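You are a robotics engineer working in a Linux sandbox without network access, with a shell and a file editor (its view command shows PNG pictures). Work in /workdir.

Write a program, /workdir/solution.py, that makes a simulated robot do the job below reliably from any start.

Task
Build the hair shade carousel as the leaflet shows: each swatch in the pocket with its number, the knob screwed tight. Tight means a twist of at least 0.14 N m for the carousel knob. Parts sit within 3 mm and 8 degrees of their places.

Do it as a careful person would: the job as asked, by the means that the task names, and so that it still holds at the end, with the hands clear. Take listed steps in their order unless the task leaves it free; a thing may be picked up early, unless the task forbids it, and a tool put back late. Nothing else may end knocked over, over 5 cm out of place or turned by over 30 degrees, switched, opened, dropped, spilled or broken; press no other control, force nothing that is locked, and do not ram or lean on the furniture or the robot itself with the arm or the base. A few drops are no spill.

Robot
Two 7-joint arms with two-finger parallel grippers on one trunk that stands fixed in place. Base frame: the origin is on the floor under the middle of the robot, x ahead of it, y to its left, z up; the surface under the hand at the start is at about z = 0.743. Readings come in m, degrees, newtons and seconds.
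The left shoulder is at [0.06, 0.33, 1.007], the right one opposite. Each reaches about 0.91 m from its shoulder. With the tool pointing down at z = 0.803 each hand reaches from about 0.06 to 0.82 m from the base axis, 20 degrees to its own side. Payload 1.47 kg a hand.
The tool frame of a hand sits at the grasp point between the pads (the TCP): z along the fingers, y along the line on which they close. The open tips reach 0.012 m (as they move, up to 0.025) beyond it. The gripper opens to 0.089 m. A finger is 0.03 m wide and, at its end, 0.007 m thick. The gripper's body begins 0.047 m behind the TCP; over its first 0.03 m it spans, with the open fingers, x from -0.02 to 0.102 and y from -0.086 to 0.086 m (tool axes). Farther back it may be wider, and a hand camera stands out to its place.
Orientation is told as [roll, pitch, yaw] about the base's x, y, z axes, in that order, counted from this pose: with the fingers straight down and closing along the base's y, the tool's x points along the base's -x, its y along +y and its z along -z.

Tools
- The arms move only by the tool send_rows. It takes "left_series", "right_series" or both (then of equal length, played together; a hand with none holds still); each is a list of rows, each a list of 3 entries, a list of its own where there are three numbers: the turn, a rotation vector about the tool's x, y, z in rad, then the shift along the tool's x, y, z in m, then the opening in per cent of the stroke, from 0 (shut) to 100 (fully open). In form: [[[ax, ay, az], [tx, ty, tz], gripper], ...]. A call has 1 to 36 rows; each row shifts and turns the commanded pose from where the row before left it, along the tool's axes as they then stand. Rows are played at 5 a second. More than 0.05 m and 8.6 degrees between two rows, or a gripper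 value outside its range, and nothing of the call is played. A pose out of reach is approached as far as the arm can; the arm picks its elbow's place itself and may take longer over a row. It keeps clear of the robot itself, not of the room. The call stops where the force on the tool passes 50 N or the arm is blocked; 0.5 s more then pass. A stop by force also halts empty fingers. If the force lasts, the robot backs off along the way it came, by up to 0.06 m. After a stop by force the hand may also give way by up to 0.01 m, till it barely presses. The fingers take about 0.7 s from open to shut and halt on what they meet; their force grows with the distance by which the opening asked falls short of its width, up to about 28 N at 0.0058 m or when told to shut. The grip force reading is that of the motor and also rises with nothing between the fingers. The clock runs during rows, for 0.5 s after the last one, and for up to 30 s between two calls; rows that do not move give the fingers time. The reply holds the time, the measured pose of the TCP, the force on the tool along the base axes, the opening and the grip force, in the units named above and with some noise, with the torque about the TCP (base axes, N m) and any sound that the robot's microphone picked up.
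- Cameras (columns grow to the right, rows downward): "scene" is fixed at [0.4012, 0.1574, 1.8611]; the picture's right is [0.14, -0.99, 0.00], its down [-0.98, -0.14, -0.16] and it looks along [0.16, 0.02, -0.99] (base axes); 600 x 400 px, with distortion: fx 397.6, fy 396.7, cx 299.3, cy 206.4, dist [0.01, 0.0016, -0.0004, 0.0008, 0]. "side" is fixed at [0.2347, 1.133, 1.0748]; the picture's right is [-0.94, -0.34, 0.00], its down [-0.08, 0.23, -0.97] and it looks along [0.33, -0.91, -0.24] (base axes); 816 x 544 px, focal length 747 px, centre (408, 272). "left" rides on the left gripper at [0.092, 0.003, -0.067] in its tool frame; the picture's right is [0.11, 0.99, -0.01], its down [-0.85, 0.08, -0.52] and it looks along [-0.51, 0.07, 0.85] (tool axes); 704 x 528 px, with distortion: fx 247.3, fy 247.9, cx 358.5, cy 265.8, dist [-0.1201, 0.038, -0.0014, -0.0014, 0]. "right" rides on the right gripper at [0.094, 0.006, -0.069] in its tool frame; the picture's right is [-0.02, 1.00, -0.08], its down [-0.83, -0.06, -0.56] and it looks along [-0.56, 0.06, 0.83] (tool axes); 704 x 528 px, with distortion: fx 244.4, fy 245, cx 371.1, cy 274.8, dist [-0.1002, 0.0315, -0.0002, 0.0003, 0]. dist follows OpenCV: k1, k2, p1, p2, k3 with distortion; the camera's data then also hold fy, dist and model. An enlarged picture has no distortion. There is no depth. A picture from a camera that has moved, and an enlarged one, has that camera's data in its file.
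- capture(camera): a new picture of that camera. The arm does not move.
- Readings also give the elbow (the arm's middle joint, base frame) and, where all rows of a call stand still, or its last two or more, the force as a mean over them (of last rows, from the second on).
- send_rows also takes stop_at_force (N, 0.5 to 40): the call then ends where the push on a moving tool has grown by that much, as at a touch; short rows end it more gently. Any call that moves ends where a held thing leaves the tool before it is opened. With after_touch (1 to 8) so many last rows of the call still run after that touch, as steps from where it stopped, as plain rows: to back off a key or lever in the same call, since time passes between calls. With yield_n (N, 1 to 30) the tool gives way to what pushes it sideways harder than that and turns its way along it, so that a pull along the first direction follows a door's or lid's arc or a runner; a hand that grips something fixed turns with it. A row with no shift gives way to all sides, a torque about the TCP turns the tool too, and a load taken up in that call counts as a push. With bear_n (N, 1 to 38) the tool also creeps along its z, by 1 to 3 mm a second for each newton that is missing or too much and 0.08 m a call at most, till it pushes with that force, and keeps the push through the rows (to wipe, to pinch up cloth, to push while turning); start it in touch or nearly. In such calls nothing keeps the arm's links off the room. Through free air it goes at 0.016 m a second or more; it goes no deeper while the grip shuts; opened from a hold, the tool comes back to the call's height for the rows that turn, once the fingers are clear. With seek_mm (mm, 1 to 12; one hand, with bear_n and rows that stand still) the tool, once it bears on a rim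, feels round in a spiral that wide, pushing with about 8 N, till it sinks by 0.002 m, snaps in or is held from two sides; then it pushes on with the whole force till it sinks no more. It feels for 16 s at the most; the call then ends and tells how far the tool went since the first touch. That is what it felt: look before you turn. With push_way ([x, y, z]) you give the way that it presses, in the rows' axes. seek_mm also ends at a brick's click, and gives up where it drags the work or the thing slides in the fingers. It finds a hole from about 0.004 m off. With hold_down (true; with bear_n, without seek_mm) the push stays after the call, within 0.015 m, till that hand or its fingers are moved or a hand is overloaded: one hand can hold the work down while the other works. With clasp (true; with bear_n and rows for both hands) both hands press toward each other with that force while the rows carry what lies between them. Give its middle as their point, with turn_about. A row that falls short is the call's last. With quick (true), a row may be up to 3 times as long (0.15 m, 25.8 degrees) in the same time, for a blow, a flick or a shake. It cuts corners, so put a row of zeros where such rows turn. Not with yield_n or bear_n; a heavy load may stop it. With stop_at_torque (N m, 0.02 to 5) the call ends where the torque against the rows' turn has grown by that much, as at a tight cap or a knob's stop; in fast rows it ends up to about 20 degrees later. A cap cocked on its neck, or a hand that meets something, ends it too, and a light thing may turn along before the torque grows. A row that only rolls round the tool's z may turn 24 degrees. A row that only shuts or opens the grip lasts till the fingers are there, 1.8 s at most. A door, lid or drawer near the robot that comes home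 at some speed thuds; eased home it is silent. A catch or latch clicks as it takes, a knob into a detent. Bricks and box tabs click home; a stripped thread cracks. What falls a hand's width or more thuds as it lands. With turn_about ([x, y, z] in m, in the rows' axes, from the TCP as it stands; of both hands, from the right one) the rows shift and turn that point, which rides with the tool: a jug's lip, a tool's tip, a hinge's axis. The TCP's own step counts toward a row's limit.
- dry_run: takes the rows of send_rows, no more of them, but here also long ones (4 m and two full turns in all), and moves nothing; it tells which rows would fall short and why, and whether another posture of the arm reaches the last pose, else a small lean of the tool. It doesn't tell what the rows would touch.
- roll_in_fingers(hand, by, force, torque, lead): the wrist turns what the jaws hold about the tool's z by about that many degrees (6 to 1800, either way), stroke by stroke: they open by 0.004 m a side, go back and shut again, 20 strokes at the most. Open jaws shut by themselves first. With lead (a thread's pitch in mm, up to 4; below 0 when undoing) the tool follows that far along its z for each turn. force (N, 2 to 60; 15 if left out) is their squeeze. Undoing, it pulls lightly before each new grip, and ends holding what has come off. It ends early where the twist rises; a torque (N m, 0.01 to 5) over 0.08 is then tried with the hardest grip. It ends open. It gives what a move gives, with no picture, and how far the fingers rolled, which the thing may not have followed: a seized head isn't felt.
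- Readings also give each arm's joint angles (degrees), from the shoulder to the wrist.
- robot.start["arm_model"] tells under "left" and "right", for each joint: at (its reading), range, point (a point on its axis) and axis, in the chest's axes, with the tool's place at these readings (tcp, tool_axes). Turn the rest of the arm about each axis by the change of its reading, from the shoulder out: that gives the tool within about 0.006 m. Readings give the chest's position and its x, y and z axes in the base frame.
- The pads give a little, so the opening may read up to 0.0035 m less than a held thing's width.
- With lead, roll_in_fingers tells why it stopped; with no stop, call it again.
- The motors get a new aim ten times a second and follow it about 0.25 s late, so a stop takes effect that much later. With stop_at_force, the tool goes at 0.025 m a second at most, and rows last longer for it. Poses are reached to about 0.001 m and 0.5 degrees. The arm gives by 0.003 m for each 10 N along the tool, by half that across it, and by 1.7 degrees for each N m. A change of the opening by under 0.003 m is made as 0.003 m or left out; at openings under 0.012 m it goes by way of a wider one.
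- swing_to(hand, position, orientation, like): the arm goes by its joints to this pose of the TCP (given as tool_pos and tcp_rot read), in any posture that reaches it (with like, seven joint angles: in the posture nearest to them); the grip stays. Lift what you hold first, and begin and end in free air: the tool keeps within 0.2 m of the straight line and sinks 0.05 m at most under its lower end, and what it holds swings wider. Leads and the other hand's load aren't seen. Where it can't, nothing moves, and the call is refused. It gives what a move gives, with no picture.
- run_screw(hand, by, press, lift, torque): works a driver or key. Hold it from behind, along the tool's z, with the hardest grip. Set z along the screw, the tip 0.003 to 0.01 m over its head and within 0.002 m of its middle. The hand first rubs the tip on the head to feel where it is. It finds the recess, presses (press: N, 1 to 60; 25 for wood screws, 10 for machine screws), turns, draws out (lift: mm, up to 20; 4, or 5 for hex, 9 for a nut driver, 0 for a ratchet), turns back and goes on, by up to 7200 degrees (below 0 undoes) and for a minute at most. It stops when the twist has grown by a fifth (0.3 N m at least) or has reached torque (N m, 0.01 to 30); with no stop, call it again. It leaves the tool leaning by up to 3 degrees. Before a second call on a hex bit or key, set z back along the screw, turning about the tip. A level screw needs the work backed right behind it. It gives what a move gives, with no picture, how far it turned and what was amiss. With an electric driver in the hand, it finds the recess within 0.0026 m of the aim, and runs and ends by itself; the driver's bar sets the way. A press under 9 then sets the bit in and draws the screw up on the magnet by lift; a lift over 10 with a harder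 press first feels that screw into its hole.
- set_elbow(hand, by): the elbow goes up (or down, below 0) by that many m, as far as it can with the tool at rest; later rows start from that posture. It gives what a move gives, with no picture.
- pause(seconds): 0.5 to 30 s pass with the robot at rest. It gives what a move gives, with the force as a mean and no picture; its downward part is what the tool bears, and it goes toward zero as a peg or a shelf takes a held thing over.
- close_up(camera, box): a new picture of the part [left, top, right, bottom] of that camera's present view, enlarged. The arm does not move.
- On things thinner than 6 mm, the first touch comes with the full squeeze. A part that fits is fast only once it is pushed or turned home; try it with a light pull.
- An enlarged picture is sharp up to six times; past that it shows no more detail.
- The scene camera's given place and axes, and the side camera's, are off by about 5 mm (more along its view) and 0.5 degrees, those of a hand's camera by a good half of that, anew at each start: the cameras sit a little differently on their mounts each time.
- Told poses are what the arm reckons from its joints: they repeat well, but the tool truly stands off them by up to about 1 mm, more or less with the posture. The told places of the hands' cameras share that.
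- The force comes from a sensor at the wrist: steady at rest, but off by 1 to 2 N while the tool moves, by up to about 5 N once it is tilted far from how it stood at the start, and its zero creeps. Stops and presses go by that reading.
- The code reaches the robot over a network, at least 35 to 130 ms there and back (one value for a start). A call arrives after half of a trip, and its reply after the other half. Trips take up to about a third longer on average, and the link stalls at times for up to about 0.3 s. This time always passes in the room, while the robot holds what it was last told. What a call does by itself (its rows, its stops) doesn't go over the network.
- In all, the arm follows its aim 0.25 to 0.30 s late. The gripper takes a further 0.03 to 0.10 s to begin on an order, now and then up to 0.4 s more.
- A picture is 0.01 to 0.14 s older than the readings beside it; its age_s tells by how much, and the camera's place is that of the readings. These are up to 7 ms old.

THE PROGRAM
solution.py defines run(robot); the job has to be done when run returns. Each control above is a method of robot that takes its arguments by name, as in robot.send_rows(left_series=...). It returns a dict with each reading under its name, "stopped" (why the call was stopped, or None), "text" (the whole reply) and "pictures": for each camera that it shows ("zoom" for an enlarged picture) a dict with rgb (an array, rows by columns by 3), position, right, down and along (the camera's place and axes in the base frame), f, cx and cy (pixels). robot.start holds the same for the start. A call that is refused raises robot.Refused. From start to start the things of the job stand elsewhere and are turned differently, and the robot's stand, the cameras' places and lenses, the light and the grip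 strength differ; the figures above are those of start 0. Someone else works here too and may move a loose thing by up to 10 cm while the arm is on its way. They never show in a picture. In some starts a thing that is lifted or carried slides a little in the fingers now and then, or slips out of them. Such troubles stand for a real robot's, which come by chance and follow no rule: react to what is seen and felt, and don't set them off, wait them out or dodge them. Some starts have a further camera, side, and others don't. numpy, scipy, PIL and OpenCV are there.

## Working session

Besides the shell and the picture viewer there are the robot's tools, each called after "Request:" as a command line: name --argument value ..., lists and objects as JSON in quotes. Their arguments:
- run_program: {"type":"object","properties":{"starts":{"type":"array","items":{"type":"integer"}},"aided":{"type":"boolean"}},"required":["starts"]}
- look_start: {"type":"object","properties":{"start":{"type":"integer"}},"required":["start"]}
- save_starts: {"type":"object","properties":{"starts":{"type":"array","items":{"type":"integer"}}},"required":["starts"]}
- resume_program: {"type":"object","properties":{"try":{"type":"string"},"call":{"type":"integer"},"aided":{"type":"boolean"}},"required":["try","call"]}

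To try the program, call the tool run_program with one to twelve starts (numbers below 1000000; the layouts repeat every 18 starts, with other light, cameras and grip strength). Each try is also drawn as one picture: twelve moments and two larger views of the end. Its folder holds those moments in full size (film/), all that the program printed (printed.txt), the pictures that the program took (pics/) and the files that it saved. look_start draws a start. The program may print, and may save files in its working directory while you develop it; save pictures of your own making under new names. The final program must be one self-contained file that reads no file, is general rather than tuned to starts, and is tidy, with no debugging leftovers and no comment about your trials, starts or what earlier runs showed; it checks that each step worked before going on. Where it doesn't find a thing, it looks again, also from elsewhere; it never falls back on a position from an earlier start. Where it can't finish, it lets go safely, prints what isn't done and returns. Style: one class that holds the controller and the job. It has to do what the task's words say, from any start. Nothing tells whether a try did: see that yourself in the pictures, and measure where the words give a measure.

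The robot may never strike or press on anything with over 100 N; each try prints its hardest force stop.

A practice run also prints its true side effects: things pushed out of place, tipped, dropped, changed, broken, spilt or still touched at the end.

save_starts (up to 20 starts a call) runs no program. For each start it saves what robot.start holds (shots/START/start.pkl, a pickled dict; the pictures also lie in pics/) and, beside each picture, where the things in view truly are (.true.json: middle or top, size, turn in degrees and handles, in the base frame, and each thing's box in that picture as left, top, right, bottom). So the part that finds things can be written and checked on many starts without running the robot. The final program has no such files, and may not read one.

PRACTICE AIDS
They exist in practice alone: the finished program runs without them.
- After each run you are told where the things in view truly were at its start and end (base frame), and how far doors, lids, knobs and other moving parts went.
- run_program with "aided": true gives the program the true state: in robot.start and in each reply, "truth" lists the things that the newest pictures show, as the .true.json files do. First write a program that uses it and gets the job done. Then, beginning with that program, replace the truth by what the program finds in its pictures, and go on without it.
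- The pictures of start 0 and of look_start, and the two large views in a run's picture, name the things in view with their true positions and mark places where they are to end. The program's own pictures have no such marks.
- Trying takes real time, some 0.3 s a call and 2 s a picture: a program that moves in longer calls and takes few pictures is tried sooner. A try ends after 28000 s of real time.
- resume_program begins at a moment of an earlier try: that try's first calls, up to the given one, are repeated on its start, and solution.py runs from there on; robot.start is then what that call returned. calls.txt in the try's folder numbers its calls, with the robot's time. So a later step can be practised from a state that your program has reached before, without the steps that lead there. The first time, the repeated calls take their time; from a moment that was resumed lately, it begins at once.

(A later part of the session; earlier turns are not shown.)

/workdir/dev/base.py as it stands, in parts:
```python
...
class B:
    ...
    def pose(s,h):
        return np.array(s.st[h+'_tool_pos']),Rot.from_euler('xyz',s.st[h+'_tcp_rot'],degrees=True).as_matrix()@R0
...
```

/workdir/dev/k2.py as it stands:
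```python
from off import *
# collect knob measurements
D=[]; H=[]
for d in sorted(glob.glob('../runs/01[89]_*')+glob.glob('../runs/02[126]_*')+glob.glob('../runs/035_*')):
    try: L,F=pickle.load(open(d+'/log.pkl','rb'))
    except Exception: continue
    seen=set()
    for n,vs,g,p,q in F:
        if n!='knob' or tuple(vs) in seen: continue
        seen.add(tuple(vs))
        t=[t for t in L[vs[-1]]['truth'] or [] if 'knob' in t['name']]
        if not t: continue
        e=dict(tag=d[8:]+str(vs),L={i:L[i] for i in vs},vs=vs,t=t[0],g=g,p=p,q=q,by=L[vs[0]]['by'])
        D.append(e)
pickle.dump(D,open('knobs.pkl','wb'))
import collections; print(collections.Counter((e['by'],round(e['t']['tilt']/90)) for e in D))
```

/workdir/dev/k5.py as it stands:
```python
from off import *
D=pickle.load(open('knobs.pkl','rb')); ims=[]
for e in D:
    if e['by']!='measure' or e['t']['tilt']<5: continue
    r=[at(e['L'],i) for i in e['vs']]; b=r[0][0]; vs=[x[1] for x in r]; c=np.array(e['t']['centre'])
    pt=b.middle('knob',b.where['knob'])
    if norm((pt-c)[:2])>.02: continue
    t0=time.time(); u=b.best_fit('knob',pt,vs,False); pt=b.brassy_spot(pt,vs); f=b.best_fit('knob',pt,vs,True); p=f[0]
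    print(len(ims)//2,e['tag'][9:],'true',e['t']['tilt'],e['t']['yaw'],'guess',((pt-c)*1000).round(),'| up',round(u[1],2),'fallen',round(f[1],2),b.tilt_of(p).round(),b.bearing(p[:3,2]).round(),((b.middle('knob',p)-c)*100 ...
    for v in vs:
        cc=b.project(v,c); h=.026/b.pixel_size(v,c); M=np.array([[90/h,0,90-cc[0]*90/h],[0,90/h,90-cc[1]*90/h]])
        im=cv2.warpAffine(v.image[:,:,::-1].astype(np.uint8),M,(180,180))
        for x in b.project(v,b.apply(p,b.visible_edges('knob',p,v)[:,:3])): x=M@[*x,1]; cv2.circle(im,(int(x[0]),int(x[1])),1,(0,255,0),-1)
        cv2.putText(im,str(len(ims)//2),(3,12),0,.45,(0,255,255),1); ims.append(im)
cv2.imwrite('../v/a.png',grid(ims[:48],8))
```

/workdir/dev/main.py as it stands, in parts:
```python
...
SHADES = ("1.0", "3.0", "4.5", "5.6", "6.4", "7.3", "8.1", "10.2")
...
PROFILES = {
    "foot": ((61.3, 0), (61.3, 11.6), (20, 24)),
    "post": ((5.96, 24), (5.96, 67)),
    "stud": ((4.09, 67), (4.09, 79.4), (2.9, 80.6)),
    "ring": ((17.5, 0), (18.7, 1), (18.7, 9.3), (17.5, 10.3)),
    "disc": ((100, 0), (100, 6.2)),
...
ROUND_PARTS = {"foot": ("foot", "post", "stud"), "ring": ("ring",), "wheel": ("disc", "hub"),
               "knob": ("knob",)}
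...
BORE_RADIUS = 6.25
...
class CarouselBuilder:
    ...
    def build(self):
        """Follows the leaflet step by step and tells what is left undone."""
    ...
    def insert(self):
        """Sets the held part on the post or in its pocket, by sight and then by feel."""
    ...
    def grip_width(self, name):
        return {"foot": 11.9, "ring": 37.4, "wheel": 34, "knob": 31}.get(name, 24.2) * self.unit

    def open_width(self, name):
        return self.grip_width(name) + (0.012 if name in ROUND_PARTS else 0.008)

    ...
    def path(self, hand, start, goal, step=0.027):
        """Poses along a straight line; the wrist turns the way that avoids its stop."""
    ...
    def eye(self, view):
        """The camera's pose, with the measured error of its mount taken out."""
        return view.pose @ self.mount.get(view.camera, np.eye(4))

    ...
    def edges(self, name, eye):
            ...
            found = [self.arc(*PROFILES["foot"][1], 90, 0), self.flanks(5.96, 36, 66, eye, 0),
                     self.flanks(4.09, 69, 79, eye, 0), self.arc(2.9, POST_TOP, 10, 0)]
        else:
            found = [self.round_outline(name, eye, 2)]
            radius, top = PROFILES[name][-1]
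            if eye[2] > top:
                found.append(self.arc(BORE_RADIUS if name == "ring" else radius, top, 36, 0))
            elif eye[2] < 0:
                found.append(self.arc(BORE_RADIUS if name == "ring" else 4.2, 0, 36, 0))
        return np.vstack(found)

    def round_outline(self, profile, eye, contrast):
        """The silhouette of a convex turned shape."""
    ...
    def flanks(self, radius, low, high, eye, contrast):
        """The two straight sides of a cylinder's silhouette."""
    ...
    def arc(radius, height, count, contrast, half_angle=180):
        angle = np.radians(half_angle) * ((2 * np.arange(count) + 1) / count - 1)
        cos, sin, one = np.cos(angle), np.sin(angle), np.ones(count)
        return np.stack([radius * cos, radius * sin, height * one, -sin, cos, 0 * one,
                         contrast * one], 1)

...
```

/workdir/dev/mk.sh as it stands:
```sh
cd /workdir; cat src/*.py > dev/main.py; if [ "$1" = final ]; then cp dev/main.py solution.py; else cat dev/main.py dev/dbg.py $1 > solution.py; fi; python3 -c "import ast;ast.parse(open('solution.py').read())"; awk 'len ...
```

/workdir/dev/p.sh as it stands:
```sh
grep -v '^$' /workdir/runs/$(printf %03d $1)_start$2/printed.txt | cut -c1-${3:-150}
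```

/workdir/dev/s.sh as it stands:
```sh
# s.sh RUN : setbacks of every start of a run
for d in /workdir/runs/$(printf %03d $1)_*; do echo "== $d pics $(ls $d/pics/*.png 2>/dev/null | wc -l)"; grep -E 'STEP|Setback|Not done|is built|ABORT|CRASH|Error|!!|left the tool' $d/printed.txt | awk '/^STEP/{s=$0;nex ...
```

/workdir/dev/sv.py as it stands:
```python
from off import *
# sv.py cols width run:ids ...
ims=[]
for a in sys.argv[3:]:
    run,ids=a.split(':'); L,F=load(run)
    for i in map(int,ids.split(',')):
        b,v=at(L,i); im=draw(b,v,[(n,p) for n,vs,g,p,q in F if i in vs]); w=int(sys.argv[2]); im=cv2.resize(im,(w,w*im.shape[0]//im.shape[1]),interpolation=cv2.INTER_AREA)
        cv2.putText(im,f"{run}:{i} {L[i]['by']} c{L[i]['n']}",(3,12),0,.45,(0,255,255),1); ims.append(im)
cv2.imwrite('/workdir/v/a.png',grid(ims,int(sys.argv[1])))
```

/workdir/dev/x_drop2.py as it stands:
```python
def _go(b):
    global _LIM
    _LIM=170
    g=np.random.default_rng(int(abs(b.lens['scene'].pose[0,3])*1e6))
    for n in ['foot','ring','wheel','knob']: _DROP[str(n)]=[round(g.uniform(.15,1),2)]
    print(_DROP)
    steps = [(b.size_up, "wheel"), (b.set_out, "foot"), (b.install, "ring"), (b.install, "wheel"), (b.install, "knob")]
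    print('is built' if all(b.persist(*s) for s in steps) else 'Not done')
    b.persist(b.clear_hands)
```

Request:
resume_program --try "035_start28" --call 180 --aided true

```text
start 28: the program ran to its end; ended at 898 s after 171 calls; force stops 0; side effects: none; picture: runs/036_start28/film.png
truly, at the start (base frame, m): carousel foot middle [0.61, 0.131, 0.782], turned 33.0 degrees; bearing ring middle [0.627, 0.594, 0.754], turned 68.0 degrees; shade wheel middle [0.732, 0.532, 0.765], turned 39.0 degrees; black hair swatch middle [0.59, -0.076, 0.787], turned -113.0 degrees; brown hair swatch middle [0.693, -0.142, 0.787], turned -90.0 degrees; purple hair swatch middle [0.513, -0.052, 0.787], turned 90.0 degrees; red hair swatch middle [0.583, -0.173, 0.787], turned -110.0 degrees; orange hair swatch middle [0.539, -0.138, 0.787], turned 76.0 degrees; gold hair swatch middle [0.621, -0.17, 0.787], turned 86.0 degrees; beige hair swatch middle [0.666, -0.092, 0.787], turned 85.0 degrees; cream hair swatch middle [0.71, -0.22, 0.787], turned -88.0 degrees; carousel knob middle [0.551, 0.496, 0.759], turned 29.0 degrees; swatch tray middle [0.621, -0.132, 0.753], turned -97.0 degrees
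truly, at the end (base frame, m): carousel foot middle [0.403, 0.121, 0.782], turned 62.0 degrees; bearing ring middle [0.403, 0.12, 0.771], turned 29.0 degrees; shade wheel middle [0.403, 0.12, 0.792], turned -1.0 degrees; black hair swatch middle [0.59, -0.076, 0.787], turned -113.0 degrees; brown hair swatch middle [0.693, -0.142, 0.787], turned -90.0 degrees; purple hair swatch middle [0.513, -0.052, 0.787], turned 90.0 degrees; red hair swatch middle [0.583, -0.173, 0.787], turned -110.0 degrees; orange hair swatch middle [0.539, -0.138, 0.787], turned 76.0 degrees; gold hair swatch middle [0.621, -0.17, 0.787], turned 86.0 degrees; beige hair swatch middle [0.666, -0.092, 0.787], turned 85.0 degrees; cream hair swatch middle [0.71, -0.22, 0.787], turned -88.0 degrees; carousel knob middle [0.403, 0.121, 0.819], turned -6.0 degrees
```

```bash
cd /workdir && cat > dev/t.sh <<'E'
# t.sh RUN START : compact story
grep -v '^$' /workdir/runs/$(printf %03d $1)_start$2/printed.txt | grep -v 'left 0.0 F\|sight_carousel q0.[89]\|find_carousel q0.[89]\|best0' | sed -E 's/ +/ /g; s/ v\[([0-9]+)[^]]*\]/ v\1/; s/stopped in row [0-9]+ \([a-z]+ hand\)://; s/out of reach, approached as far as the arm can//' | cut -c1-${3:-105}
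E
sh dev/t.sh 36 28 | head -60
```

```text
STEP screw_on knob call 5 t 440.3 cpu 1
 fit knob v3 best1 q1.00 [551.1 496.2 748.1] tilt 1.1 ERR [ 0.3 0.2 -0.7] ttilt 0
 plan knob left spin 0 lean 0 [ 0. 0. 28.5]
 fit knob v5 look_again q0.99 [550.7 496.1 749.4] tilt 0.0 ERR [-0.3 0.1 0.6] ttilt 0
 lower 21 left 2.3 F [-0.1, -0.1, 1.1] w 0.0404
 FORCED DROP knob [423.6 170.3 888.6]
Setback: the knob slipped out of the fingers
 fit knob v8 best1 q0.92 [416.9 189.4 797.4] tilt 94.6 ERR [ 0.1 -1.3 0.6] ttilt 90
 plan knob left spin -95 lean 42 [-21.4 0.1 14.3]
 lower 49 left 24.1 F [0.3, 0.0, 0.3] w 0.0288
 fit knob v11 best1 q1.00 [ 358.5 -124.1 743.9] tilt 0.8 ERR [-0.3 -1.1 -0.9] ttilt 0
 plan knob left spin 0 lean 0 [ 0. 0. 28.5]
 fit knob v13 look_again q0.99 [ 358.6 -123.5 744.9] tilt 0.0 ERR [-0.4 -0.5 0.1] ttilt 0
 fit knob v14 sight_load q0.89 [404.8 119.2 857.9] tilt 0.2 ERR [ 0.8 -0.8 1.1] ttilt 0
 lower 78 left 9.5 F [0.0, -0.3, 0.3] w 0.0288
 stop 79  it sank and bears again, or is held from two sides; the comm
 fit knob v17 best1 q0.99 [403.3 120.5 815.7] tilt 1.2 ERR [ 0.5 -0.5 -1.1] ttilt 0
 stop 153  the torque grew by the amount asked; the commanded pose is 
 twist 0.24 steps 5 27.8
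 fit knob v19 best1 q0.99 [403.1 119.8 807.4] tilt 1.7 ERR [ 0.4 -1.2 -1.4] ttilt 0
is built
STEP clear_hands call 170 t 891.2 cpu 52
```

```bash
cd /workdir && sed "s/\['foot','ring','wheel','knob'\]/['ring','wheel','knob']/; s/uniform(.15,1)/uniform(.7,1)/" dev/x_drop2.py > dev/x_drop3.py && sh dev/mk.sh dev/x_drop3.py
```

```text
1728 dev/main.py
```

Request:
run_program --starts '[31,33,34,35]' --aided true

```text
start 31: the program ran to its end; ended at 806 s after 300 calls; force stops 0; side effects: none; picture: runs/037_start31/film.png
truly, at the start (base frame, m): carousel foot middle [0.595, 0.255, 0.775], turned 130.0 degrees; bearing ring middle [0.451, 0.591, 0.742], turned 88.0 degrees; shade wheel middle [0.612, 0.555, 0.755], turned 156.0 degrees; black hair swatch middle [0.781, -0.1, 0.781], turned -95.0 degrees; brown hair swatch middle [0.684, 0.051, 0.781], turned -75.0 degrees; purple hair swatch middle [0.547, 0.014, 0.781], turned 92.0 degrees; red hair swatch middle [0.622, -0.018, 0.781], turned 97.0 degrees; orange hair swatch middle [0.721, -0.01, 0.781], turned -82.0 degrees; gold hair swatch middle [0.674, -0.049, 0.781], turned -90.0 degrees; beige hair swatch middle [0.552, -0.093, 0.781], turned 100.0 degrees; cream hair swatch middle [0.627, -0.159, 0.781], turned 90.0 degrees; carousel knob middle [0.483, 0.459, 0.748], turned 174.0 degrees; swatch tray middle [0.652, -0.049, 0.742], turned -80.0 degrees
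truly, at the end (base frame, m): carousel foot middle [0.388, 0.146, 0.775], turned 93.0 degrees; bearing ring middle [0.388, 0.146, 0.763], turned -47.0 degrees; shade wheel middle [0.388, 0.146, 0.787], turned 48.0 degrees; black hair swatch middle [0.781, -0.1, 0.781], turned -95.0 degrees; brown hair swatch middle [0.684, 0.051, 0.781], turned -75.0 degrees; purple hair swatch middle [0.547, 0.014, 0.781], turned 92.0 degrees; red hair swatch middle [0.622, -0.018, 0.781], turned 97.0 degrees; orange hair swatch middle [0.721, -0.01, 0.781], turned -82.0 degrees; gold hair swatch middle [0.674, -0.049, 0.781], turned -90.0 degrees; beige hair swatch middle [0.552, -0.093, 0.781], turned 100.0 degrees; cream hair swatch middle [0.627, -0.159, 0.781], turned 90.0 degrees; carousel knob middle [0.388, 0.146, 0.825], turned -4.0 degrees; carousel tray middle [0.575, 0.548, 0.738], turned -79.0 degrees

start 33: the program ran to its end; ended at 596 s after 238 calls; force stops 0; side effects: none; picture: runs/037_start33/film.png
truly, at the start (base frame, m): carousel foot middle [0.654, 0.055, 0.784], turned 1.0 degrees; bearing ring middle [0.582, 0.398, 0.754], turned -11.0 degrees; shade wheel middle [0.703, 0.318, 0.766], turned -18.0 degrees; black hair swatch middle [0.512, -0.296, 0.789], turned -104.0 degrees; brown hair swatch middle [0.543, -0.169, 0.789], turned 56.0 degrees; purple hair swatch middle [0.584, -0.246, 0.789], turned 59.0 degrees; red hair swatch middle [0.556, -0.336, 0.789], turned -125.0 degrees; orange hair swatch middle [0.691, -0.354, 0.789], turned -108.0 degrees; gold hair swatch middle [0.7, -0.295, 0.789], turned 63.0 degrees; beige hair swatch middle [0.628, -0.334, 0.789], turned -120.0 degrees; cream hair swatch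 middle [0.668, -0.191, 0.789], turned 67.0 degrees; carousel knob middle [0.535, 0.31, 0.76], turned -144.0 degrees
truly, at the end (base frame, m): carousel foot middle [0.408, 0.121, 0.784], turned 1.0 degrees; bearing ring middle [0.408, 0.122, 0.773], turned -55.0 degrees; shade wheel middle [0.408, 0.121, 0.795], turned -46.0 degrees; black hair swatch middle [0.512, -0.296, 0.789], turned -104.0 degrees; brown hair swatch middle [0.543, -0.169, 0.789], turned 56.0 degrees; purple hair swatch middle [0.584, -0.246, 0.789], turned 59.0 degrees; red hair swatch middle [0.556, -0.336, 0.789], turned -125.0 degrees; orange hair swatch middle [0.691, -0.354, 0.789], turned -108.0 degrees; gold hair swatch middle [0.7, -0.295, 0.789], turned 63.0 degrees; beige hair swatch middle [0.628, -0.334, 0.789], turned -120.0 degrees; cream hair swatch middle [0.668, -0.191, 0.789], turned 67.0 degrees; carousel knob middle [0.408, 0.122, 0.831], turned -100.0 degrees

start 34: the program ran to its end; ended at 623 s after 248 calls; force stops 0; side effects: none; picture: runs/037_start34/film.png
truly, at the start (base frame, m): carousel foot middle [0.726, 0.228, 0.788], turned -100.0 degrees; bearing ring middle [0.622, 0.656, 0.757], turned 65.0 degrees; shade wheel middle [0.764, 0.577, 0.769], turned -29.0 degrees; black hair swatch middle [0.75, -0.099, 0.793], turned -79.0 degrees; brown hair swatch middle [0.688, -0.036, 0.793], turned -91.0 degrees; purple hair swatch middle [0.634, -0.216, 0.793], turned -107.0 degrees; red hair swatch middle [0.64, -0.093, 0.793], turned -92.0 degrees; orange hair swatch middle [0.715, -0.122, 0.793], turned 77.0 degrees; gold hair swatch middle [0.556, -0.045, 0.793], turned 78.0 degrees; beige hair swatch middle [0.573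, -0.14, 0.793], turned 88.0 degrees; cream hair swatch middle [0.753, -0.202, 0.793], turned 84.0 degrees; carousel knob middle [0.602, 0.553, 0.763], turned -67.0 degrees; swatch tray middle [0.673, -0.119, 0.757], turned -92.0 degrees
truly, at the end (base frame, m): carousel foot middle [0.445, 0.119, 0.788], turned -130.0 degrees; bearing ring middle [0.445, 0.119, 0.776], turned 8.0 degrees; shade wheel middle [0.445, 0.119, 0.798], turned -74.0 degrees; black hair swatch middle [0.75, -0.099, 0.793], turned -79.0 degrees; brown hair swatch middle [0.688, -0.036, 0.793], turned -91.0 degrees; purple hair swatch middle [0.634, -0.216, 0.793], turned -107.0 degrees; red hair swatch middle [0.64, -0.093, 0.793], turned -92.0 degrees; orange hair swatch middle [0.715, -0.122, 0.793], turned 77.0 degrees; gold hair swatch middle [0.556, -0.045, 0.793], turned 78.0 degrees; beige hair swatch middle [0.573, -0.14, 0.793], turned 88.0 degrees; cream hair swatch middle [0.753, -0.202, 0.793], turned 84.0 degrees; carousel knob middle [0.445, 0.119, 0.835], turned 177.0 degrees

start 35: the program ran to its end; ended at 1109 s after 407 calls; force stops 0; side effects: none; picture: runs/037_start35/film.png
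truly, at the start (base frame, m): carousel foot middle [0.63, 0.191, 0.789], turned -138.0 degrees; bearing ring middle [0.48, 0.559, 0.756], turned 12.0 degrees; shade wheel middle [0.643, 0.56, 0.768], turned -48.0 degrees; black hair swatch middle [0.62, -0.234, 0.794], turned -87.0 degrees; brown hair swatch middle [0.563, -0.149, 0.794], turned 86.0 degrees; purple hair swatch middle [0.554, -0.035, 0.794], turned 77.0 degrees; red hair swatch middle [0.677, -0.08, 0.794], turned 99.0 degrees; orange hair swatch middle [0.684, -0.186, 0.794], turned -98.0 degrees; gold hair swatch middle [0.758, -0.253, 0.794], turned 90.0 degrees; beige hair swatch middle [0.759, -0.143, 0.794], turned 82.0 degrees; cream hair swatch middle [0.623, -0.123, 0.794], turned 82.0 degrees; carousel knob middle [0.507, 0.457, 0.762], turned 93.0 degrees
truly, at the end (base frame, m): carousel foot middle [0.408, 0.122, 0.789], turned -169.0 degrees; bearing ring middle [0.408, 0.122, 0.777], turned -50.0 degrees; shade wheel middle [0.408, 0.121, 0.8], turned -145.0 degrees; black hair swatch middle [0.62, -0.234, 0.794], turned -87.0 degrees; brown hair swatch middle [0.563, -0.149, 0.794], turned 86.0 degrees; purple hair swatch middle [0.554, -0.035, 0.794], turned 77.0 degrees; red hair swatch middle [0.677, -0.08, 0.794], turned 99.0 degrees; orange hair swatch middle [0.684, -0.186, 0.794], turned -98.0 degrees; gold hair swatch middle [0.758, -0.253, 0.794], turned 90.0 degrees; beige hair swatch middle [0.759, -0.143, 0.794], turned 82.0 degrees; cream hair swatch middle [0.623, -0.123, 0.794], turned 82.0 degrees; carousel knob middle [0.408, 0.122, 0.839], turned -99.0 degrees
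```

```bash
cd /workdir && sh dev/s.sh 37 100 | grep -v 'thud\|out of reach'
```

```text
== /workdir/runs/037_start31 pics 87
STEP install ring call 49 t 145.5 cpu 45
Setback: the ring slipped out of the fingers
STEP install wheel call 109 t 279.9 cpu 50
Setback: the wheel slipped out of the fingers
      2 Setback: the fingers met something on the way to the wheel
STEP install knob call 218 t 612.1 cpu 148
Setback: the knob slipped out of the fingers
is built
== /workdir/runs/037_start33 pics 62
STEP install ring call 50 t 146.9 cpu 43
Setback: the ring slipped out of the fingers
STEP install wheel call 108 t 277.7 cpu 48
Setback: the wheel slipped out of the fingers
STEP install knob call 155 t 390.8 cpu 62
Setback: the knob slipped out of the fingers
is built
== /workdir/runs/037_start34 pics 66
STEP install ring call 47 t 144.7 cpu 42
Setback: the ring slipped out of the fingers
STEP install wheel call 104 t 268.5 cpu 47
Setback: the wheel slipped out of the fingers
STEP install knob call 151 t 387.7 cpu 61
Setback: the knob slipped out of the fingers
Setback: the knob is not where it was expected
is built
== /workdir/runs/037_start35 pics 91
STEP install ring call 49 t 143.3 cpu 42
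Setback: the ring slipped out of the fingers
STEP install wheel call 110 t 275.9 cpu 48
Setback: the wheel slipped out of the fingers
Setback: the fingers met something on the way to the wheel
STEP install knob call 189 t 489.6 cpu 102
Setback: the knob slipped out of the fingers
Setback: the knob has not gone home
is built
```

```bash
cd /workdir && cp -r src dev/src_v6; sh dev/t.sh 37 31 | sed -n '/FORCED DROP wheel/,/STEP install knob/p' | head -30; echo; sh dev/t.sh 37 35 | sed -n '/FORCED DROP knob/,$p' | grep -v lower | head -30; sh dev/t.sh 37 34 | sed -n '/FORCED DROP knob/,$p' | grep -v lower | head -8
```

```text
 FORCED DROP wheel [426.3 214.2 882.8]
Setback: the wheel slipped out of the fingers
 fit foot v33 find_carousel q0.53 [442.4 250.1 734.3] tilt 0.0 ERR [ 53.3 104.1 2.3] ttilt 0
 fit foot v34 find_carousel q0.37 [486.1 156.5 734.2] tilt 0.0 ERR [97.1 10.4 2.3] ttilt 0
 fit foot v35 find_carousel q0.43 [375.5 242.1 734.2] tilt 0.0 ERR [-13.5 96.2 2.2] ttilt 0
 fit foot v36 find_carousel q0.69 [388.7 146.9 733.7] tilt 0.1 ERR [-0.3 0.9 1.7] ttilt 0
 fit foot v37 find_carousel q0.50 [387.8 135.6 734. ] tilt 0.0 ERR [ -1.2 -10.4 2. ] ttilt 0
 fit wheel v39 best1 q0.74 [431.5 222.9 778.4] tilt 25.3 ERR [-0.5 0.1 0.8] ttilt 26
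 plan wheel left spin -2 lean 25 [-0. -0. 37.]
 fit wheel v41 look_again q0.80 [432.8 223.7 778.6] tilt 25.8 ERR [0.8 1. 1. ] ttilt 26
 lower 148 left 22.8 F [0.1, -0.4, 1.1] w 0.0488
Setback: the fingers met something on the way to the wheel
 fit foot v42 find_carousel q0.56 [381.3 247.4 734.6] tilt 0.1 ERR [ -7.7 101.4 2.6] ttilt 0
 fit foot v43 find_carousel q0.51 [390.1 145.7 733.9] tilt 0.0 ERR [ 1.1 -0.3 1.9] ttilt 0
 fit foot v44 find_carousel q0.48 [376.1 242. 734.5] tilt 0.0 ERR [-13. 96. 2.5] ttilt 0
 fit foot v45 find_carousel q0.72 [388.4 146.8 733.7] tilt 0.1 ERR [-0.6 0.8 1.7] ttilt 0
 fit wheel v47 best1 q0.24 [437.5 223.8 736. ] tilt 10.2 ERR [ -0.6 -5.4 -40.2] ttilt 26
 fit wheel v51 best1 q0.74 [432.3 222.7 778.3] tilt 25.3 ERR [ 0.3 -0.1 0.7] ttilt 26
 plan wheel left spin -17 lean 25 [-0. -0. 37.]
 fit wheel v53 look_again q0.76 [432.9 223.7 778.4] tilt 25.7 ERR [1. 1. 0.8] ttilt 26
 lower 179 left 20.6 F [-0.3, 0.2, 2.7] w 0.0488
Setback: the fingers met something on the way to the wheel
 fit foot v54 find_carousel q0.55 [378.9 244.8 733.2] tilt 0.0 ERR [-10.1 98.8 1.3] ttilt 0
 fit foot v55 find_carousel q0.39 [490.2 209.7 733.5] tilt 0.1 ERR [101.3 63.7 1.5] ttilt 0
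 fit foot v56 find_carousel q0.50 [375.7 242.3 733.7] tilt 0.0 ERR [-13.3 96.3 1.7] ttilt 0
 fit foot v57 find_carousel q0.70 [388.8 147. 733.3] tilt 0.1 ERR [-0.3 1. 1.4] ttilt 0
 fit foot v58 find_carousel q0.56 [386.6 141.8 734.1] tilt 0.1 ERR [-2.4 -4.2 2.1] ttilt 0
 fit wheel v60 best1 q0.78 [432.2 222.9 778.2] tilt 25.4 ERR [0.2 0.1 0.6] ttilt 26
 plan wheel left spin 73 lean 25 [-0. -0. 37.]
 fit wheel v62 look_again q0.85 [432.2 223.8 778.8] tilt 25.6 ERR [0.2 1. 1.2] ttilt 26

 FORCED DROP knob [439.6 224.9 887.5]
Setback: the knob slipped out of the fingers
 fit knob v60 best1 q0.98 [461.1 286.5 769.6] tilt 178.0 ERR [ 0.5 0.6 -0.1] ttilt 180
 plan knob left spin 8 lean 0 [-0.5 0.2 -4.3]
 fit knob v63 best1 q0.99 [ 376.3 -133.2 769.4] tilt 178.5 ERR [ 0.4 -0.4 -0.3] ttilt 180
 plan knob right spin 80 lean 42 [-5.8 2.2 -7.9]
 fit knob v66 best1 q1.00 [ 350.1 -121.4 761.8] tilt 88.2 ERR [ 0.1 -0.3 0.2] ttilt 90
 plan knob left spin -104 lean 42 [-19.5 -0.1 18. ]
 fit knob v69 best1 q0.99 [ 372.1 -136.2 768.7] tilt 178.6 ERR [ 1.2 -0.4 -1. ] ttilt 180
 plan knob right spin 81 lean 42 [-4.9 3.7 -7.9]
 fit knob v72 best1 q1.00 [ 376.6 -121.1 762.9] tilt 91.5 ERR [ 0.9 0.4 -0.4] ttilt 90
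 plan knob left spin -11 lean 15 [-19. -3.2 11.2]
 fit knob v75 best1 q1.00 [ 368.1 -124.5 762.3] tilt 90.8 ERR [ 1.2 0.5 -0.8] ttilt 90
 plan knob right spin 91 lean 42 [-19.8 0. 17.1]
Setback: the knob has not gone home
 fit knob v79 best1 q1.00 [ 382.3 -131.5 745.7] tilt 0.6 ERR [ 0.2 0.4 -0.6] ttilt 0
 plan knob left spin 0 lean 0 [ 0. 0. 28.7]
 fit knob v81 look_again q0.99 [ 381.9 -131.7 746. ] tilt 0.0 ERR [-0.1 0.3 -0.3] ttilt 0
 fit knob v82 sight_load q0.93 [408.9 123. 858.9] tilt 0.7 ERR [-0.3 0.1 0.6] ttilt 1
 stop 397  it sank and bears again, or is held from two sides; the comm
 fit knob v85 best1 q0.99 [408.6 121.9 827. ] tilt 0.9 ERR [ 0.8 -0.1 -0.4] ttilt 0
is built
STEP clear_hands call 406 t 1095.5 cpu 163
 FORCED DROP knob [464.3 167.9 891.8]
Setback: the knob slipped out of the fingers
 fit knob v46 best1 q0.98 [457.8 160.1 802.7] tilt 88.5 ERR [0.8 0.4 0. ] ttilt 90
 plan knob left spin 88 lean 50 [-22.1 -0. 15.3]
 fit knob v49 best1 q0.99 [ 415.6 -125.5 747.4] tilt 0.5 ERR [ 0.6 0.4 -0.6] ttilt 0
 plan knob left spin 0 lean 0 [ 0. 0. 28.6]
 fit knob v51 look_again q0.00 [ 407.6 -131.7 747.4] tilt 0.0 ERR [ 54.6 -45.7 -0.7] ttilt 0
Setback: the knob is not where it was expected
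```

```bash
cd /workdir && cat > /tmp/e.py <<'E'
import sys; sys.path.insert(0,'dev'); from rep import *
rep('''        return self.grip_width(name) + (0.012 if name in ROUND_PARTS else 0.008)''','''        play = 0.008 if name in SHADES else 0.036 if name == "wheel" else 0.012
        return self.grip_width(name) + play''')
rep('''                found.append(self.arc(BORE_RADIUS if name == "ring" else 4.2, 0, 36, 0))
''','''                found.append(self.arc(BORE_RADIUS if name == "ring" else 4.2, 0, 36, 0))
            if name == "knob" and abs(eye[2]) < 0.3 * norm(eye):    # its collar tells its ends apart
                found += [self.flanks(PROFILES[name][0][0], 1.5, 3.3, eye, 2)] * 3
''')
E
python3 /tmp/e.py; sh dev/mk.sh; cd dev; sed -i "s#glob.glob('../runs/035_\*')#glob.glob('../runs/03[567]_*')#" k2.py; python3 k2.py; python3 k5.py | grep 'true 90' | awk '{print $1,$2,$6,$0}' | sed -E 's/^([^ ]+ [^ ]+ [^ ]+).*fallen/\1/' | cut -c1-60 | paste - - 
```

```text
src/7_shapes.py: 39 too long
1731 dev/main.py
Counter({('measure', 0): 105, ('look_again', 0): 56, ('measure', 1): 54, ('sight_load', 0): 53, ('sight_load', 1): 9, ('measure', 2): 9, ('look_again', 1): 4})
0 113[54, 43.0 0.99 91.0 133.0 [-1.  1. -1.] 9.3	1 113[68, 71.0 0.99 91.0 161.0 [-1.  1. -1.] 10.1
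2 113[83, 6.0 0.92 92.0 -84.0 [ 1. -1. -1.] 9.9	3 113[88, 3.0 0.98 91.0 -88.0 [ 1. -1. -1.] 8.9
4 113[103, 3.0 0.96 87.0 -88.0 [ 1. -2. -1.] 8.6	5 113[108, 0.0 0.99 90.0 -91.0 [-0. -1. -1.] 8.0
6 113[115, 4.0 0.99 90.0 -86.0 [ 0. -2. -1.] 8.4	7 113[118, 2.0 0.96 91.0 -88.0 [ 0. -1. -1.] 8.6
8 113[121, -11.0 0.93 87.0 -102.0 [-1. -1. -1.] 6.6	9 113[127, -13.0 0.96 86.0 -104.0 [ 0. -1. -1.] 9.8
10 113[132, -12.0 0.9 85.0 -103.0 [ 0. -2. -1.] 10.3	11 113[135, -19.0 0.98 91.0 -108.0 [-0. -1. -2.] 9.6
12 113[140, -19.0 0.97 88.0 -109.0 [-0. -2. -1.] 9.9	13 113[145, -18.0 0.97 89.0 -109.0 [-0. -2. -2.] 10.2
14 113[150, -17.0 0.97 89.0 -107.0 [-1. -1. -0.] 8.7	15 113[156, -17.0 0.99 88.0 -108.0 [-0. -1. -1.] 8.1
16 113[164, -17.0 0.98 87.0 -108.0 [-1. -1. -1.] 6.6	17 113[169, -16.0 0.97 88.0 -107.0 [-1. -2. -2.] 7.6
18 113[174, -15.0 0.97 86.0 -106.0 [-1. -2. -1.] 9.4	19 25[52, -3.0 1.0 90.0 88.0 [-1.  1.  0.] 10.8
21 28[152, 73.0 0.99 90.0 162.0 [-1. -1. -0.] 9.5	25 30[57, -56.0 1.0 89.0 -147.0 [-0. -0. -1.] 9.1
27 30[63, 40.0 0.98 90.0 130.0 [-0.  1. -1.] 5.7	28 30[74, 63.0 0.99 91.0 153.0 [-1.  1. -1.] 5.8
30 30[80, 117.0 1.0 90.0 -153.0 [-1. -0. -1.] 6.9	31 30[83, -146.0 1.0 91.0 -56.0 [ 1. -1. -1.] 8.0
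32 28[8, -23.0 0.93 95.0 66.0 [ 0. -0.  0.] 9.7	33 31[72, 164.0 0.99 89.0 -106.0 [ 0. -1. -0.] 9.0
34 33[47, -59.0 0.98 89.0 -149.0 [-1.  0. -1.] 9.3	35 34[46, -27.0 0.99 88.0 -117.0 [ 0. -0. -0.] 9.7
38 35[66, 110.0 1.0 92.0 -159.0 [-0. -0.  0.] 6.1	40 35[72, 112.0 1.0 91.0 -157.0 [-0. -0. -0.] 5.7
41 35[75, 31.0 1.0 91.0 -58.0 [ 2. -0. -1.] 6.0	
```

```bash
cd /workdir && cat > /tmp/e.py <<'E'
import sys; sys.path.insert(0,'dev'); from rep import *
rep('''    # its collar tells its ends apart''','''    # the collar marks its underside''')
E
python3 /tmp/e.py; cat dev/x_drop.py; cat > dev/x_drop4.py <<'E'
def _go(b):
    global _LIM
    _LIM=300
    g=np.random.default_rng(int(abs(b.lens['scene'].pose[0,3])*1e6))
    for n in g.choice(SHADES,3,replace=False): _DROP[str(n)]=[round(g.uniform(.72,1),2)]
    print(_DROP)
    b.build()
E
sh dev/mk.sh dev/x_drop4.py
```

```text
def _go(b):
    global _LIM
    _LIM=380
    g=np.random.default_rng(int(abs(b.lens['scene'].pose[0,3])*1e6))
    for n in [*g.choice(SHADES,3,replace=False),'knob']: _DROP[str(n)]=[g.uniform(.08,1)]
    print(_DROP); b.build()
1731 dev/main.py
```

Request:
run_program --starts '[41,42,43]' --aided true

```text
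start 41: the program ran to its end; ended at 2217 s after 776 calls; force stops 0; side effects: none; picture: runs/038_start41/film.png
truly, at the start (base frame, m): carousel foot middle [0.667, 0.086, 0.784], turned 55.0 degrees; bearing ring middle [0.641, 0.41, 0.752], turned 17.0 degrees; shade wheel middle [0.792, 0.418, 0.764], turned -147.0 degrees; black hair swatch middle [0.603, -0.248, 0.789], turned -97.0 degrees; brown hair swatch middle [0.577, -0.156, 0.789], turned 107.0 degrees; purple hair swatch middle [0.722, -0.243, 0.789], turned 88.0 degrees; red hair swatch middle [0.776, -0.317, 0.789], turned -87.0 degrees; orange hair swatch middle [0.773, -0.204, 0.789], turned -97.0 degrees; gold hair swatch middle [0.655, -0.29, 0.789], turned -93.0 degrees; beige hair swatch middle [0.706, -0.159, 0.789], turned -82.0 degrees; cream hair swatch middle [0.674, -0.18, 0.789], turned -81.0 degrees; carousel knob middle [0.677, 0.329, 0.758], turned -43.0 degrees; swatch tray middle [0.693, -0.216, 0.752], turned -92.0 degrees
truly, at the end (base frame, m): carousel foot middle [0.456, 0.121, 0.784], turned 55.0 degrees; bearing ring middle [0.456, 0.121, 0.772], turned -17.0 degrees; shade wheel middle [0.455, 0.121, 0.794], turned -179.0 degrees; black hair swatch middle [0.454, 0.183, 0.824], turned 1.0 degrees; brown hair swatch middle [0.411, 0.164, 0.824], turned -134.0 degrees; purple hair swatch middle [0.393, 0.12, 0.824], turned 91.0 degrees; red hair swatch middle [0.412, 0.076, 0.824], turned -44.0 degrees; orange hair swatch middle [0.456, 0.059, 0.824], turned -179.0 degrees; gold hair swatch middle [0.5, 0.078, 0.824], turned -134.0 degrees; beige hair swatch middle [0.518, 0.122, 0.824], turned -89.0 degrees; cream hair swatch middle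 [0.498, 0.166, 0.824], turned -44.0 degrees; carousel knob middle [0.456, 0.121, 0.823], turned -82.0 degrees

start 42: the program ran to its end; ended at 3011 s after 1011 calls; force stops 0; side effects: none; picture: runs/038_start42/film.png
truly, at the start (base frame, m): carousel foot middle [0.604, 0.125, 0.776], turned -123.0 degrees; bearing ring middle [0.462, 0.505, 0.745], turned -3.0 degrees; shade wheel middle [0.611, 0.445, 0.757], turned 110.0 degrees; black hair swatch middle [0.514, -0.164, 0.782], turned 98.0 degrees; brown hair swatch middle [0.712, -0.07, 0.782], turned -100.0 degrees; purple hair swatch middle [0.579, -0.106, 0.782], turned 104.0 degrees; red hair swatch middle [0.614, -0.186, 0.782], turned 83.0 degrees; orange hair swatch middle [0.663, -0.17, 0.782], turned 97.0 degrees; gold hair swatch middle [0.646, -0.071, 0.782], turned 107.0 degrees; beige hair swatch middle [0.734, -0.168, 0.782], turned -88.0 degrees; cream hair swatch middle [0.527, -0.049, 0.782], turned 91.0 degrees; carousel knob middle [0.472, 0.415, 0.751], turned 104.0 degrees; swatch tray middle [0.63, -0.123, 0.745], turned -89.0 degrees; carousel tray middle [0.576, 0.435, 0.741], turned -100.0 degrees
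truly, at the end (base frame, m): carousel foot middle [0.409, 0.13, 0.776], turned -125.0 degrees; bearing ring middle [0.409, 0.13, 0.765], turned -71.0 degrees; shade wheel middle [0.409, 0.13, 0.787], turned 66.0 degrees; black hair swatch middle [0.467, 0.104, 0.818], turned 65.0 degrees; brown hair swatch middle [0.469, 0.152, 0.818], turned 110.0 degrees; purple hair swatch middle [0.436, 0.188, 0.818], turned 155.0 degrees; red hair swatch middle [0.396, 0.11, 0.789], turned 148.0 degrees; orange hair swatch middle [0.663, -0.17, 0.782], turned 97.0 degrees; gold hair swatch middle [0.646, -0.071, 0.782], turned 107.0 degrees; beige hair swatch middle [0.734, -0.168, 0.782], turned -88.0 degrees; cream hair swatch middle [0.527, -0.049, 0.782], turned 91.0 degrees; carousel knob middle [0.409, 0.13, 0.817], turned -4.0 degrees; swatch tray middle [0.63, -0.123, 0.745], turned -89.0 degrees

start 43: the program ran to its end; ended at 3504 s after 891 calls; force stops 0; side effects: shade on the floor; picture: runs/038_start43/film.png
truly, at the start (base frame, m): carousel foot middle [0.667, 0.147, 0.782], turned -52.0 degrees; bearing ring middle [0.52, 0.503, 0.749], turned -152.0 degrees; shade wheel middle [0.672, 0.48, 0.761], turned 142.0 degrees; black hair swatch middle [0.658, -0.061, 0.787], turned -99.0 degrees; brown hair swatch middle [0.574, -0.166, 0.787], turned -77.0 degrees; purple hair swatch middle [0.78, -0.121, 0.787], turned 101.0 degrees; red hair swatch middle [0.567, -0.023, 0.787], turned 100.0 degrees; orange hair swatch middle [0.793, -0.177, 0.787], turned 75.0 degrees; gold hair swatch middle [0.74, -0.053, 0.787], turned -86.0 degrees; beige hair swatch middle [0.662, -0.17, 0.787], turned -79.0 degrees; cream hair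 swatch middle [0.731, -0.168, 0.787], turned 98.0 degrees; carousel knob middle [0.569, 0.38, 0.755], turned 72.0 degrees; carousel tray middle [0.641, 0.475, 0.745], turned -74.0 degrees
truly, at the end (base frame, m): carousel foot middle [0.395, 0.09, 0.782], turned -83.0 degrees; bearing ring middle [0.395, 0.091, 0.77], turned 143.0 degrees; shade wheel middle [0.395, 0.09, 0.793], turned 103.0 degrees; black hair swatch middle [0.459, 0.105, 0.825], turned -77.0 degrees; brown hair swatch middle [0.43, 0.145, 0.824], turned -32.0 degrees; purple hair swatch middle [0.38, 0.154, 0.825], turned 14.0 degrees; red hair swatch middle [0.254, -0.01, 0.004], turned 72.0 degrees; orange hair swatch middle [0.793, -0.177, 0.787], turned 75.0 degrees; gold hair swatch middle [0.74, -0.053, 0.787], turned -86.0 degrees; beige hair swatch middle [0.662, -0.17, 0.787], turned -79.0 degrees; cream hair swatch middle [0.731, -0.168, 0.787], turned 98.0 degrees; carousel knob middle [0.395, 0.09, 0.824], turned -63.0 degrees; swatch tray middle [0.69, -0.116, 0.749], turned -93.0 degrees
```

```bash
cd /workdir; sh dev/s.sh 38 100 | grep -v 'thud\|out of reach'
```

```text
== /workdir/runs/038_start41 pics 194
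STEP install 6.4 call 326 t 862.4 cpu 145
Setback: swatch 6.4 slipped out of the fingers
  stop 407 stopped in row 10 (right hand): the held thing left the tool; the commanded pose is now t
Setback: swatch 6.4 slipped out of the fingers
STEP install 8.1 call 512 t 1407.1 cpu 270
Setback: swatch 8.1 slipped out of the fingers
STEP install 10.2 call 628 t 1743.4 cpu 343
Setback: swatch 10.2 slipped out of the fingers
Setback: the right hand does not get to its place
STEP clear_hands call 775 t 2209.1 cpu 465
The carousel is built; the knob bore a twist of 0.33 N m.
== /workdir/runs/038_start42 pics 315
STEP install 3.0 call 274 t 748.8 cpu 135
Setback: swatch 3.0 slipped out of the fingers
STEP install 5.6 call 408 t 1119.4 cpu 217
Setback: swatch 5.6 slipped out of the fingers
      3 Setback: swatch 5.6 has not gone home
ABORT picture limit
== /workdir/runs/038_start43 pics 315
STEP install 4.5 call 599 t 2281.3 cpu 865
Setback: swatch 4.5 slipped out of the fingers
STEP install 5.6 call 721 t 2649.1 cpu 946
Setback: swatch 5.6 slipped out of the fingers
ABORT picture limit
```

```bash
cd /workdir && sh dev/t.sh 38 42 | sed -n '/FORCED DROP 5.6/,$p' | grep -v 'spot_swatches' | head -24; echo; sh dev/t.sh 38 43 | grep -E 'STEP|FORCED|thud' | sed -n 6,20p;  sh dev/t.sh 38 41 | grep -A3 -E 'FORCED' | grep -E 'FORCED|fit' | head
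```

```text
 FORCED DROP 5.6 [443.3 107. 941.6]
 !! 419 heard thud
Setback: swatch 5.6 slipped out of the fingers
 fit 5.6 v100 survey_labels q0.00 [457.9 102.2 746.1] tilt 90.0 ERR [ 35.9 20.2 -42.9] ttilt 88
 fit 5.6 v100 survey_labels q0.99 [426.4 89.6 789.2] tilt 88.0 ERR [-2.8 -1. 1.7] ttilt 88
 lower 448 left 20.4 F [0.3, 1.1, -0.4] w 0.0
 fit 5.6 v109 survey_labels q0.97 [426. 89.9 789.2] tilt 88.0 ERR [-2.3 -0.8 1.6] ttilt 88
 lower 473 left 20.7 F [0.0, 0.9, 0.0] w 0.0
 fit 5.6 v118 survey_labels q0.00 [466.5 100.2 746. ] tilt 90.0 ERR [ 44.6 18.3 -43. ] ttilt 88
 fit 5.6 v118 survey_labels q0.98 [425.9 90. 789.3] tilt 88.1 ERR [-3.4 -0.8 1.7] ttilt 88
 lower 498 left 20.7 F [0.4, 0.8, 0.5] w 0.0
 fit 5.6 v127 survey_labels q0.98 [426.2 90. 788.7] tilt 87.8 ERR [-3. -0.7 1.3] ttilt 88
 lower 523 left 20.4 F [0.3, 1.0, 0.2] w 0.0
 fit 5.6 v136 survey_labels q0.99 [425.8 90.2 789.3] tilt 88.0 ERR [-2.6 -0.7 1.8] ttilt 88
 lower 548 left 20.6 F [0.4, 0.9, -0.1] w 0.0
 fit 5.6 v145 survey_labels q0.99 [426.1 90.4 789.1] tilt 87.9 ERR [-2.3 -0.5 1.6] ttilt 88
 lower 573 left 20.8 F [0.2, 0.4, 0.0] w 0.0
Setback: swatch 5.6 has not gone home
 fit 5.6 v155 survey_labels q0.98 [426. 90. 789.4] tilt 87.9 ERR [-2.5 -1.1 1.9] ttilt 88
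 lower 600 left 19.8 F [0.1, 1.1, 0.4] w 0.0
 fit 5.6 v164 survey_labels q0.99 [426.1 89.9 789.5] tilt 88.2 ERR [-3.4 -1.2 1.8] ttilt 88
 lower 625 left 20.9 F [-0.1, 1.1, 0.4] w 0.0
 fit 5.6 v173 survey_labels q0.00 [466.3 100.2 746. ] tilt 90.0 ERR [ 44.3 18.3 -43. ] ttilt 88
 fit 5.6 v173 survey_labels q0.99 [426.3 90. 789.4] tilt 88.2 ERR [-3.3 -1.2 1.7] ttilt 88

STEP calibrate_other_hand call 229 t 650.8 cpu 99
STEP locate 1.0 call 244 t 691.9 cpu 104
STEP locate 3.0 call 255 t 746.8 cpu 127
STEP locate 6.4 call 272 t 827.1 cpu 165
STEP install 1.0 call 556 t 2188.3 cpu 859
STEP install 3.0 call 577 t 2238.2 cpu 862
STEP install 4.5 call 599 t 2281.3 cpu 865
 FORCED DROP 4.5 [419.2 130.9 953.9]
 !! 610 heard thud
STEP install 5.6 call 721 t 2649.1 cpu 946
 FORCED DROP 5.6 [375.1 100. 953.4]
 !! 732 heard thud
 FORCED DROP 6.4 [497.2 17.2 947.3]
 fit 6.4 v77 survey_labels q0.78 [484.9 -68.1 751.8] tilt 90.6 ERR [-0.8 2.3 3.4] ttilt 92
 FORCED DROP 8.1 [626.3 -27.9 947.9]
 fit 8.1 v125 survey_labels q0.98 [609.6 -8.7 760.4] tilt 87.7 ERR [-3.6 -3.4 7.1] ttilt 88
 FORCED DROP 10.2 [538.8 101.3 946.5]
 fit 10.2 v155 survey_labels q0.78 [526.2 -6.1 754.2] tilt 92.6 ERR [-2.7 2.7 4.3] ttilt 92
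```

```bash
cd /workdir/dev && sh t.sh 38 43 | sed -n '/STEP locate 1.0/,/STEP install 1.0/p' | grep -E 'STEP|q0.[5-9]|q1' | head -24; python3 sv.py 3 500 38.42:100,101,104 38.43:45,46,47
```

```text
STEP locate 1.0 call 244 t 691.9 cpu 104
 fit 7.3 v51 survey_labels q0.88 [738.3 -53.2 745.5] tilt 0.0 ERR [-1.7 -0.2 1.8] ttilt 0
 fit 4.5 v51 survey_labels q0.80 [ 780.2 -121.4 743.3] tilt 0.0 ERR [ 0.2 -0.4 -0.4] ttilt 0
 fit 8.1 v51 survey_labels q0.90 [ 660. -169.4 746.4] tilt 0.0 ERR [-2. 0.6 2.7] ttilt 0
 fit 10.2 v51 survey_labels q0.88 [ 729.1 -168. 744.7] tilt 0.0 ERR [-1.9 0. 0.9] ttilt 0
 fit 1.0 v51 survey_labels q0.91 [657.5 -60.4 744.6] tilt 0.0 ERR [-0.5 0.6 0.9] ttilt 0
STEP locate 3.0 call 255 t 746.8 cpu 127
 fit 5.6 v56 survey_labels q0.88 [565. -22.9 745.3] tilt 0.0 ERR [-2. 0.1 1.5] ttilt 0
 fit 3.0 v56 survey_labels q0.95 [ 571.6 -164.7 744.8] tilt 0.0 ERR [-2.4 1.3 1.1] ttilt 0
STEP locate 6.4 call 272 t 827.1 cpu 165
 fit 6.4 v86 survey_labels q0.50 [546.7 -30.9 753.7] tilt 98.1 ERR [-204.6 155.9 -39.3] ttilt 0
 fit 6.4 v194 survey_labels q0.87 [ 765.8 -146.5 766.2] tilt 3.6 ERR [-29.8 31.3 22.4] ttilt 0
STEP install 1.0 call 556 t 2188.3 cpu 859
```

View /workdir/v/a.png

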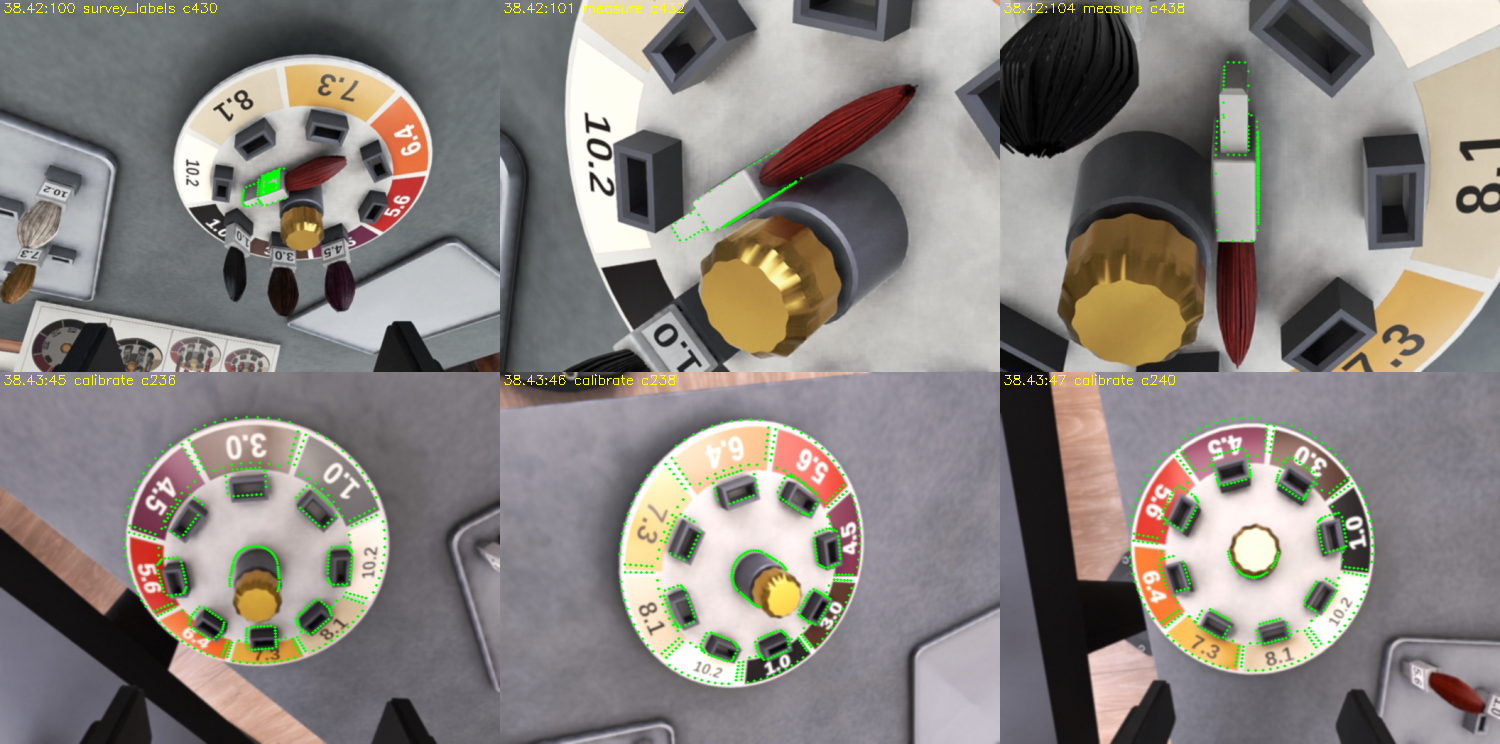

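```bash
cd /workdir/dev && python3 sv.py 3 500 38.43:50,51,52,53,54,56; sh p.sh 38 43 | grep -E 'fit 6.4 v\[(5[0-9]|6[0-9])[],]' | sed -E 's/ +/ /g'| cut -c1-110 | head
```

```text
(no output)
```

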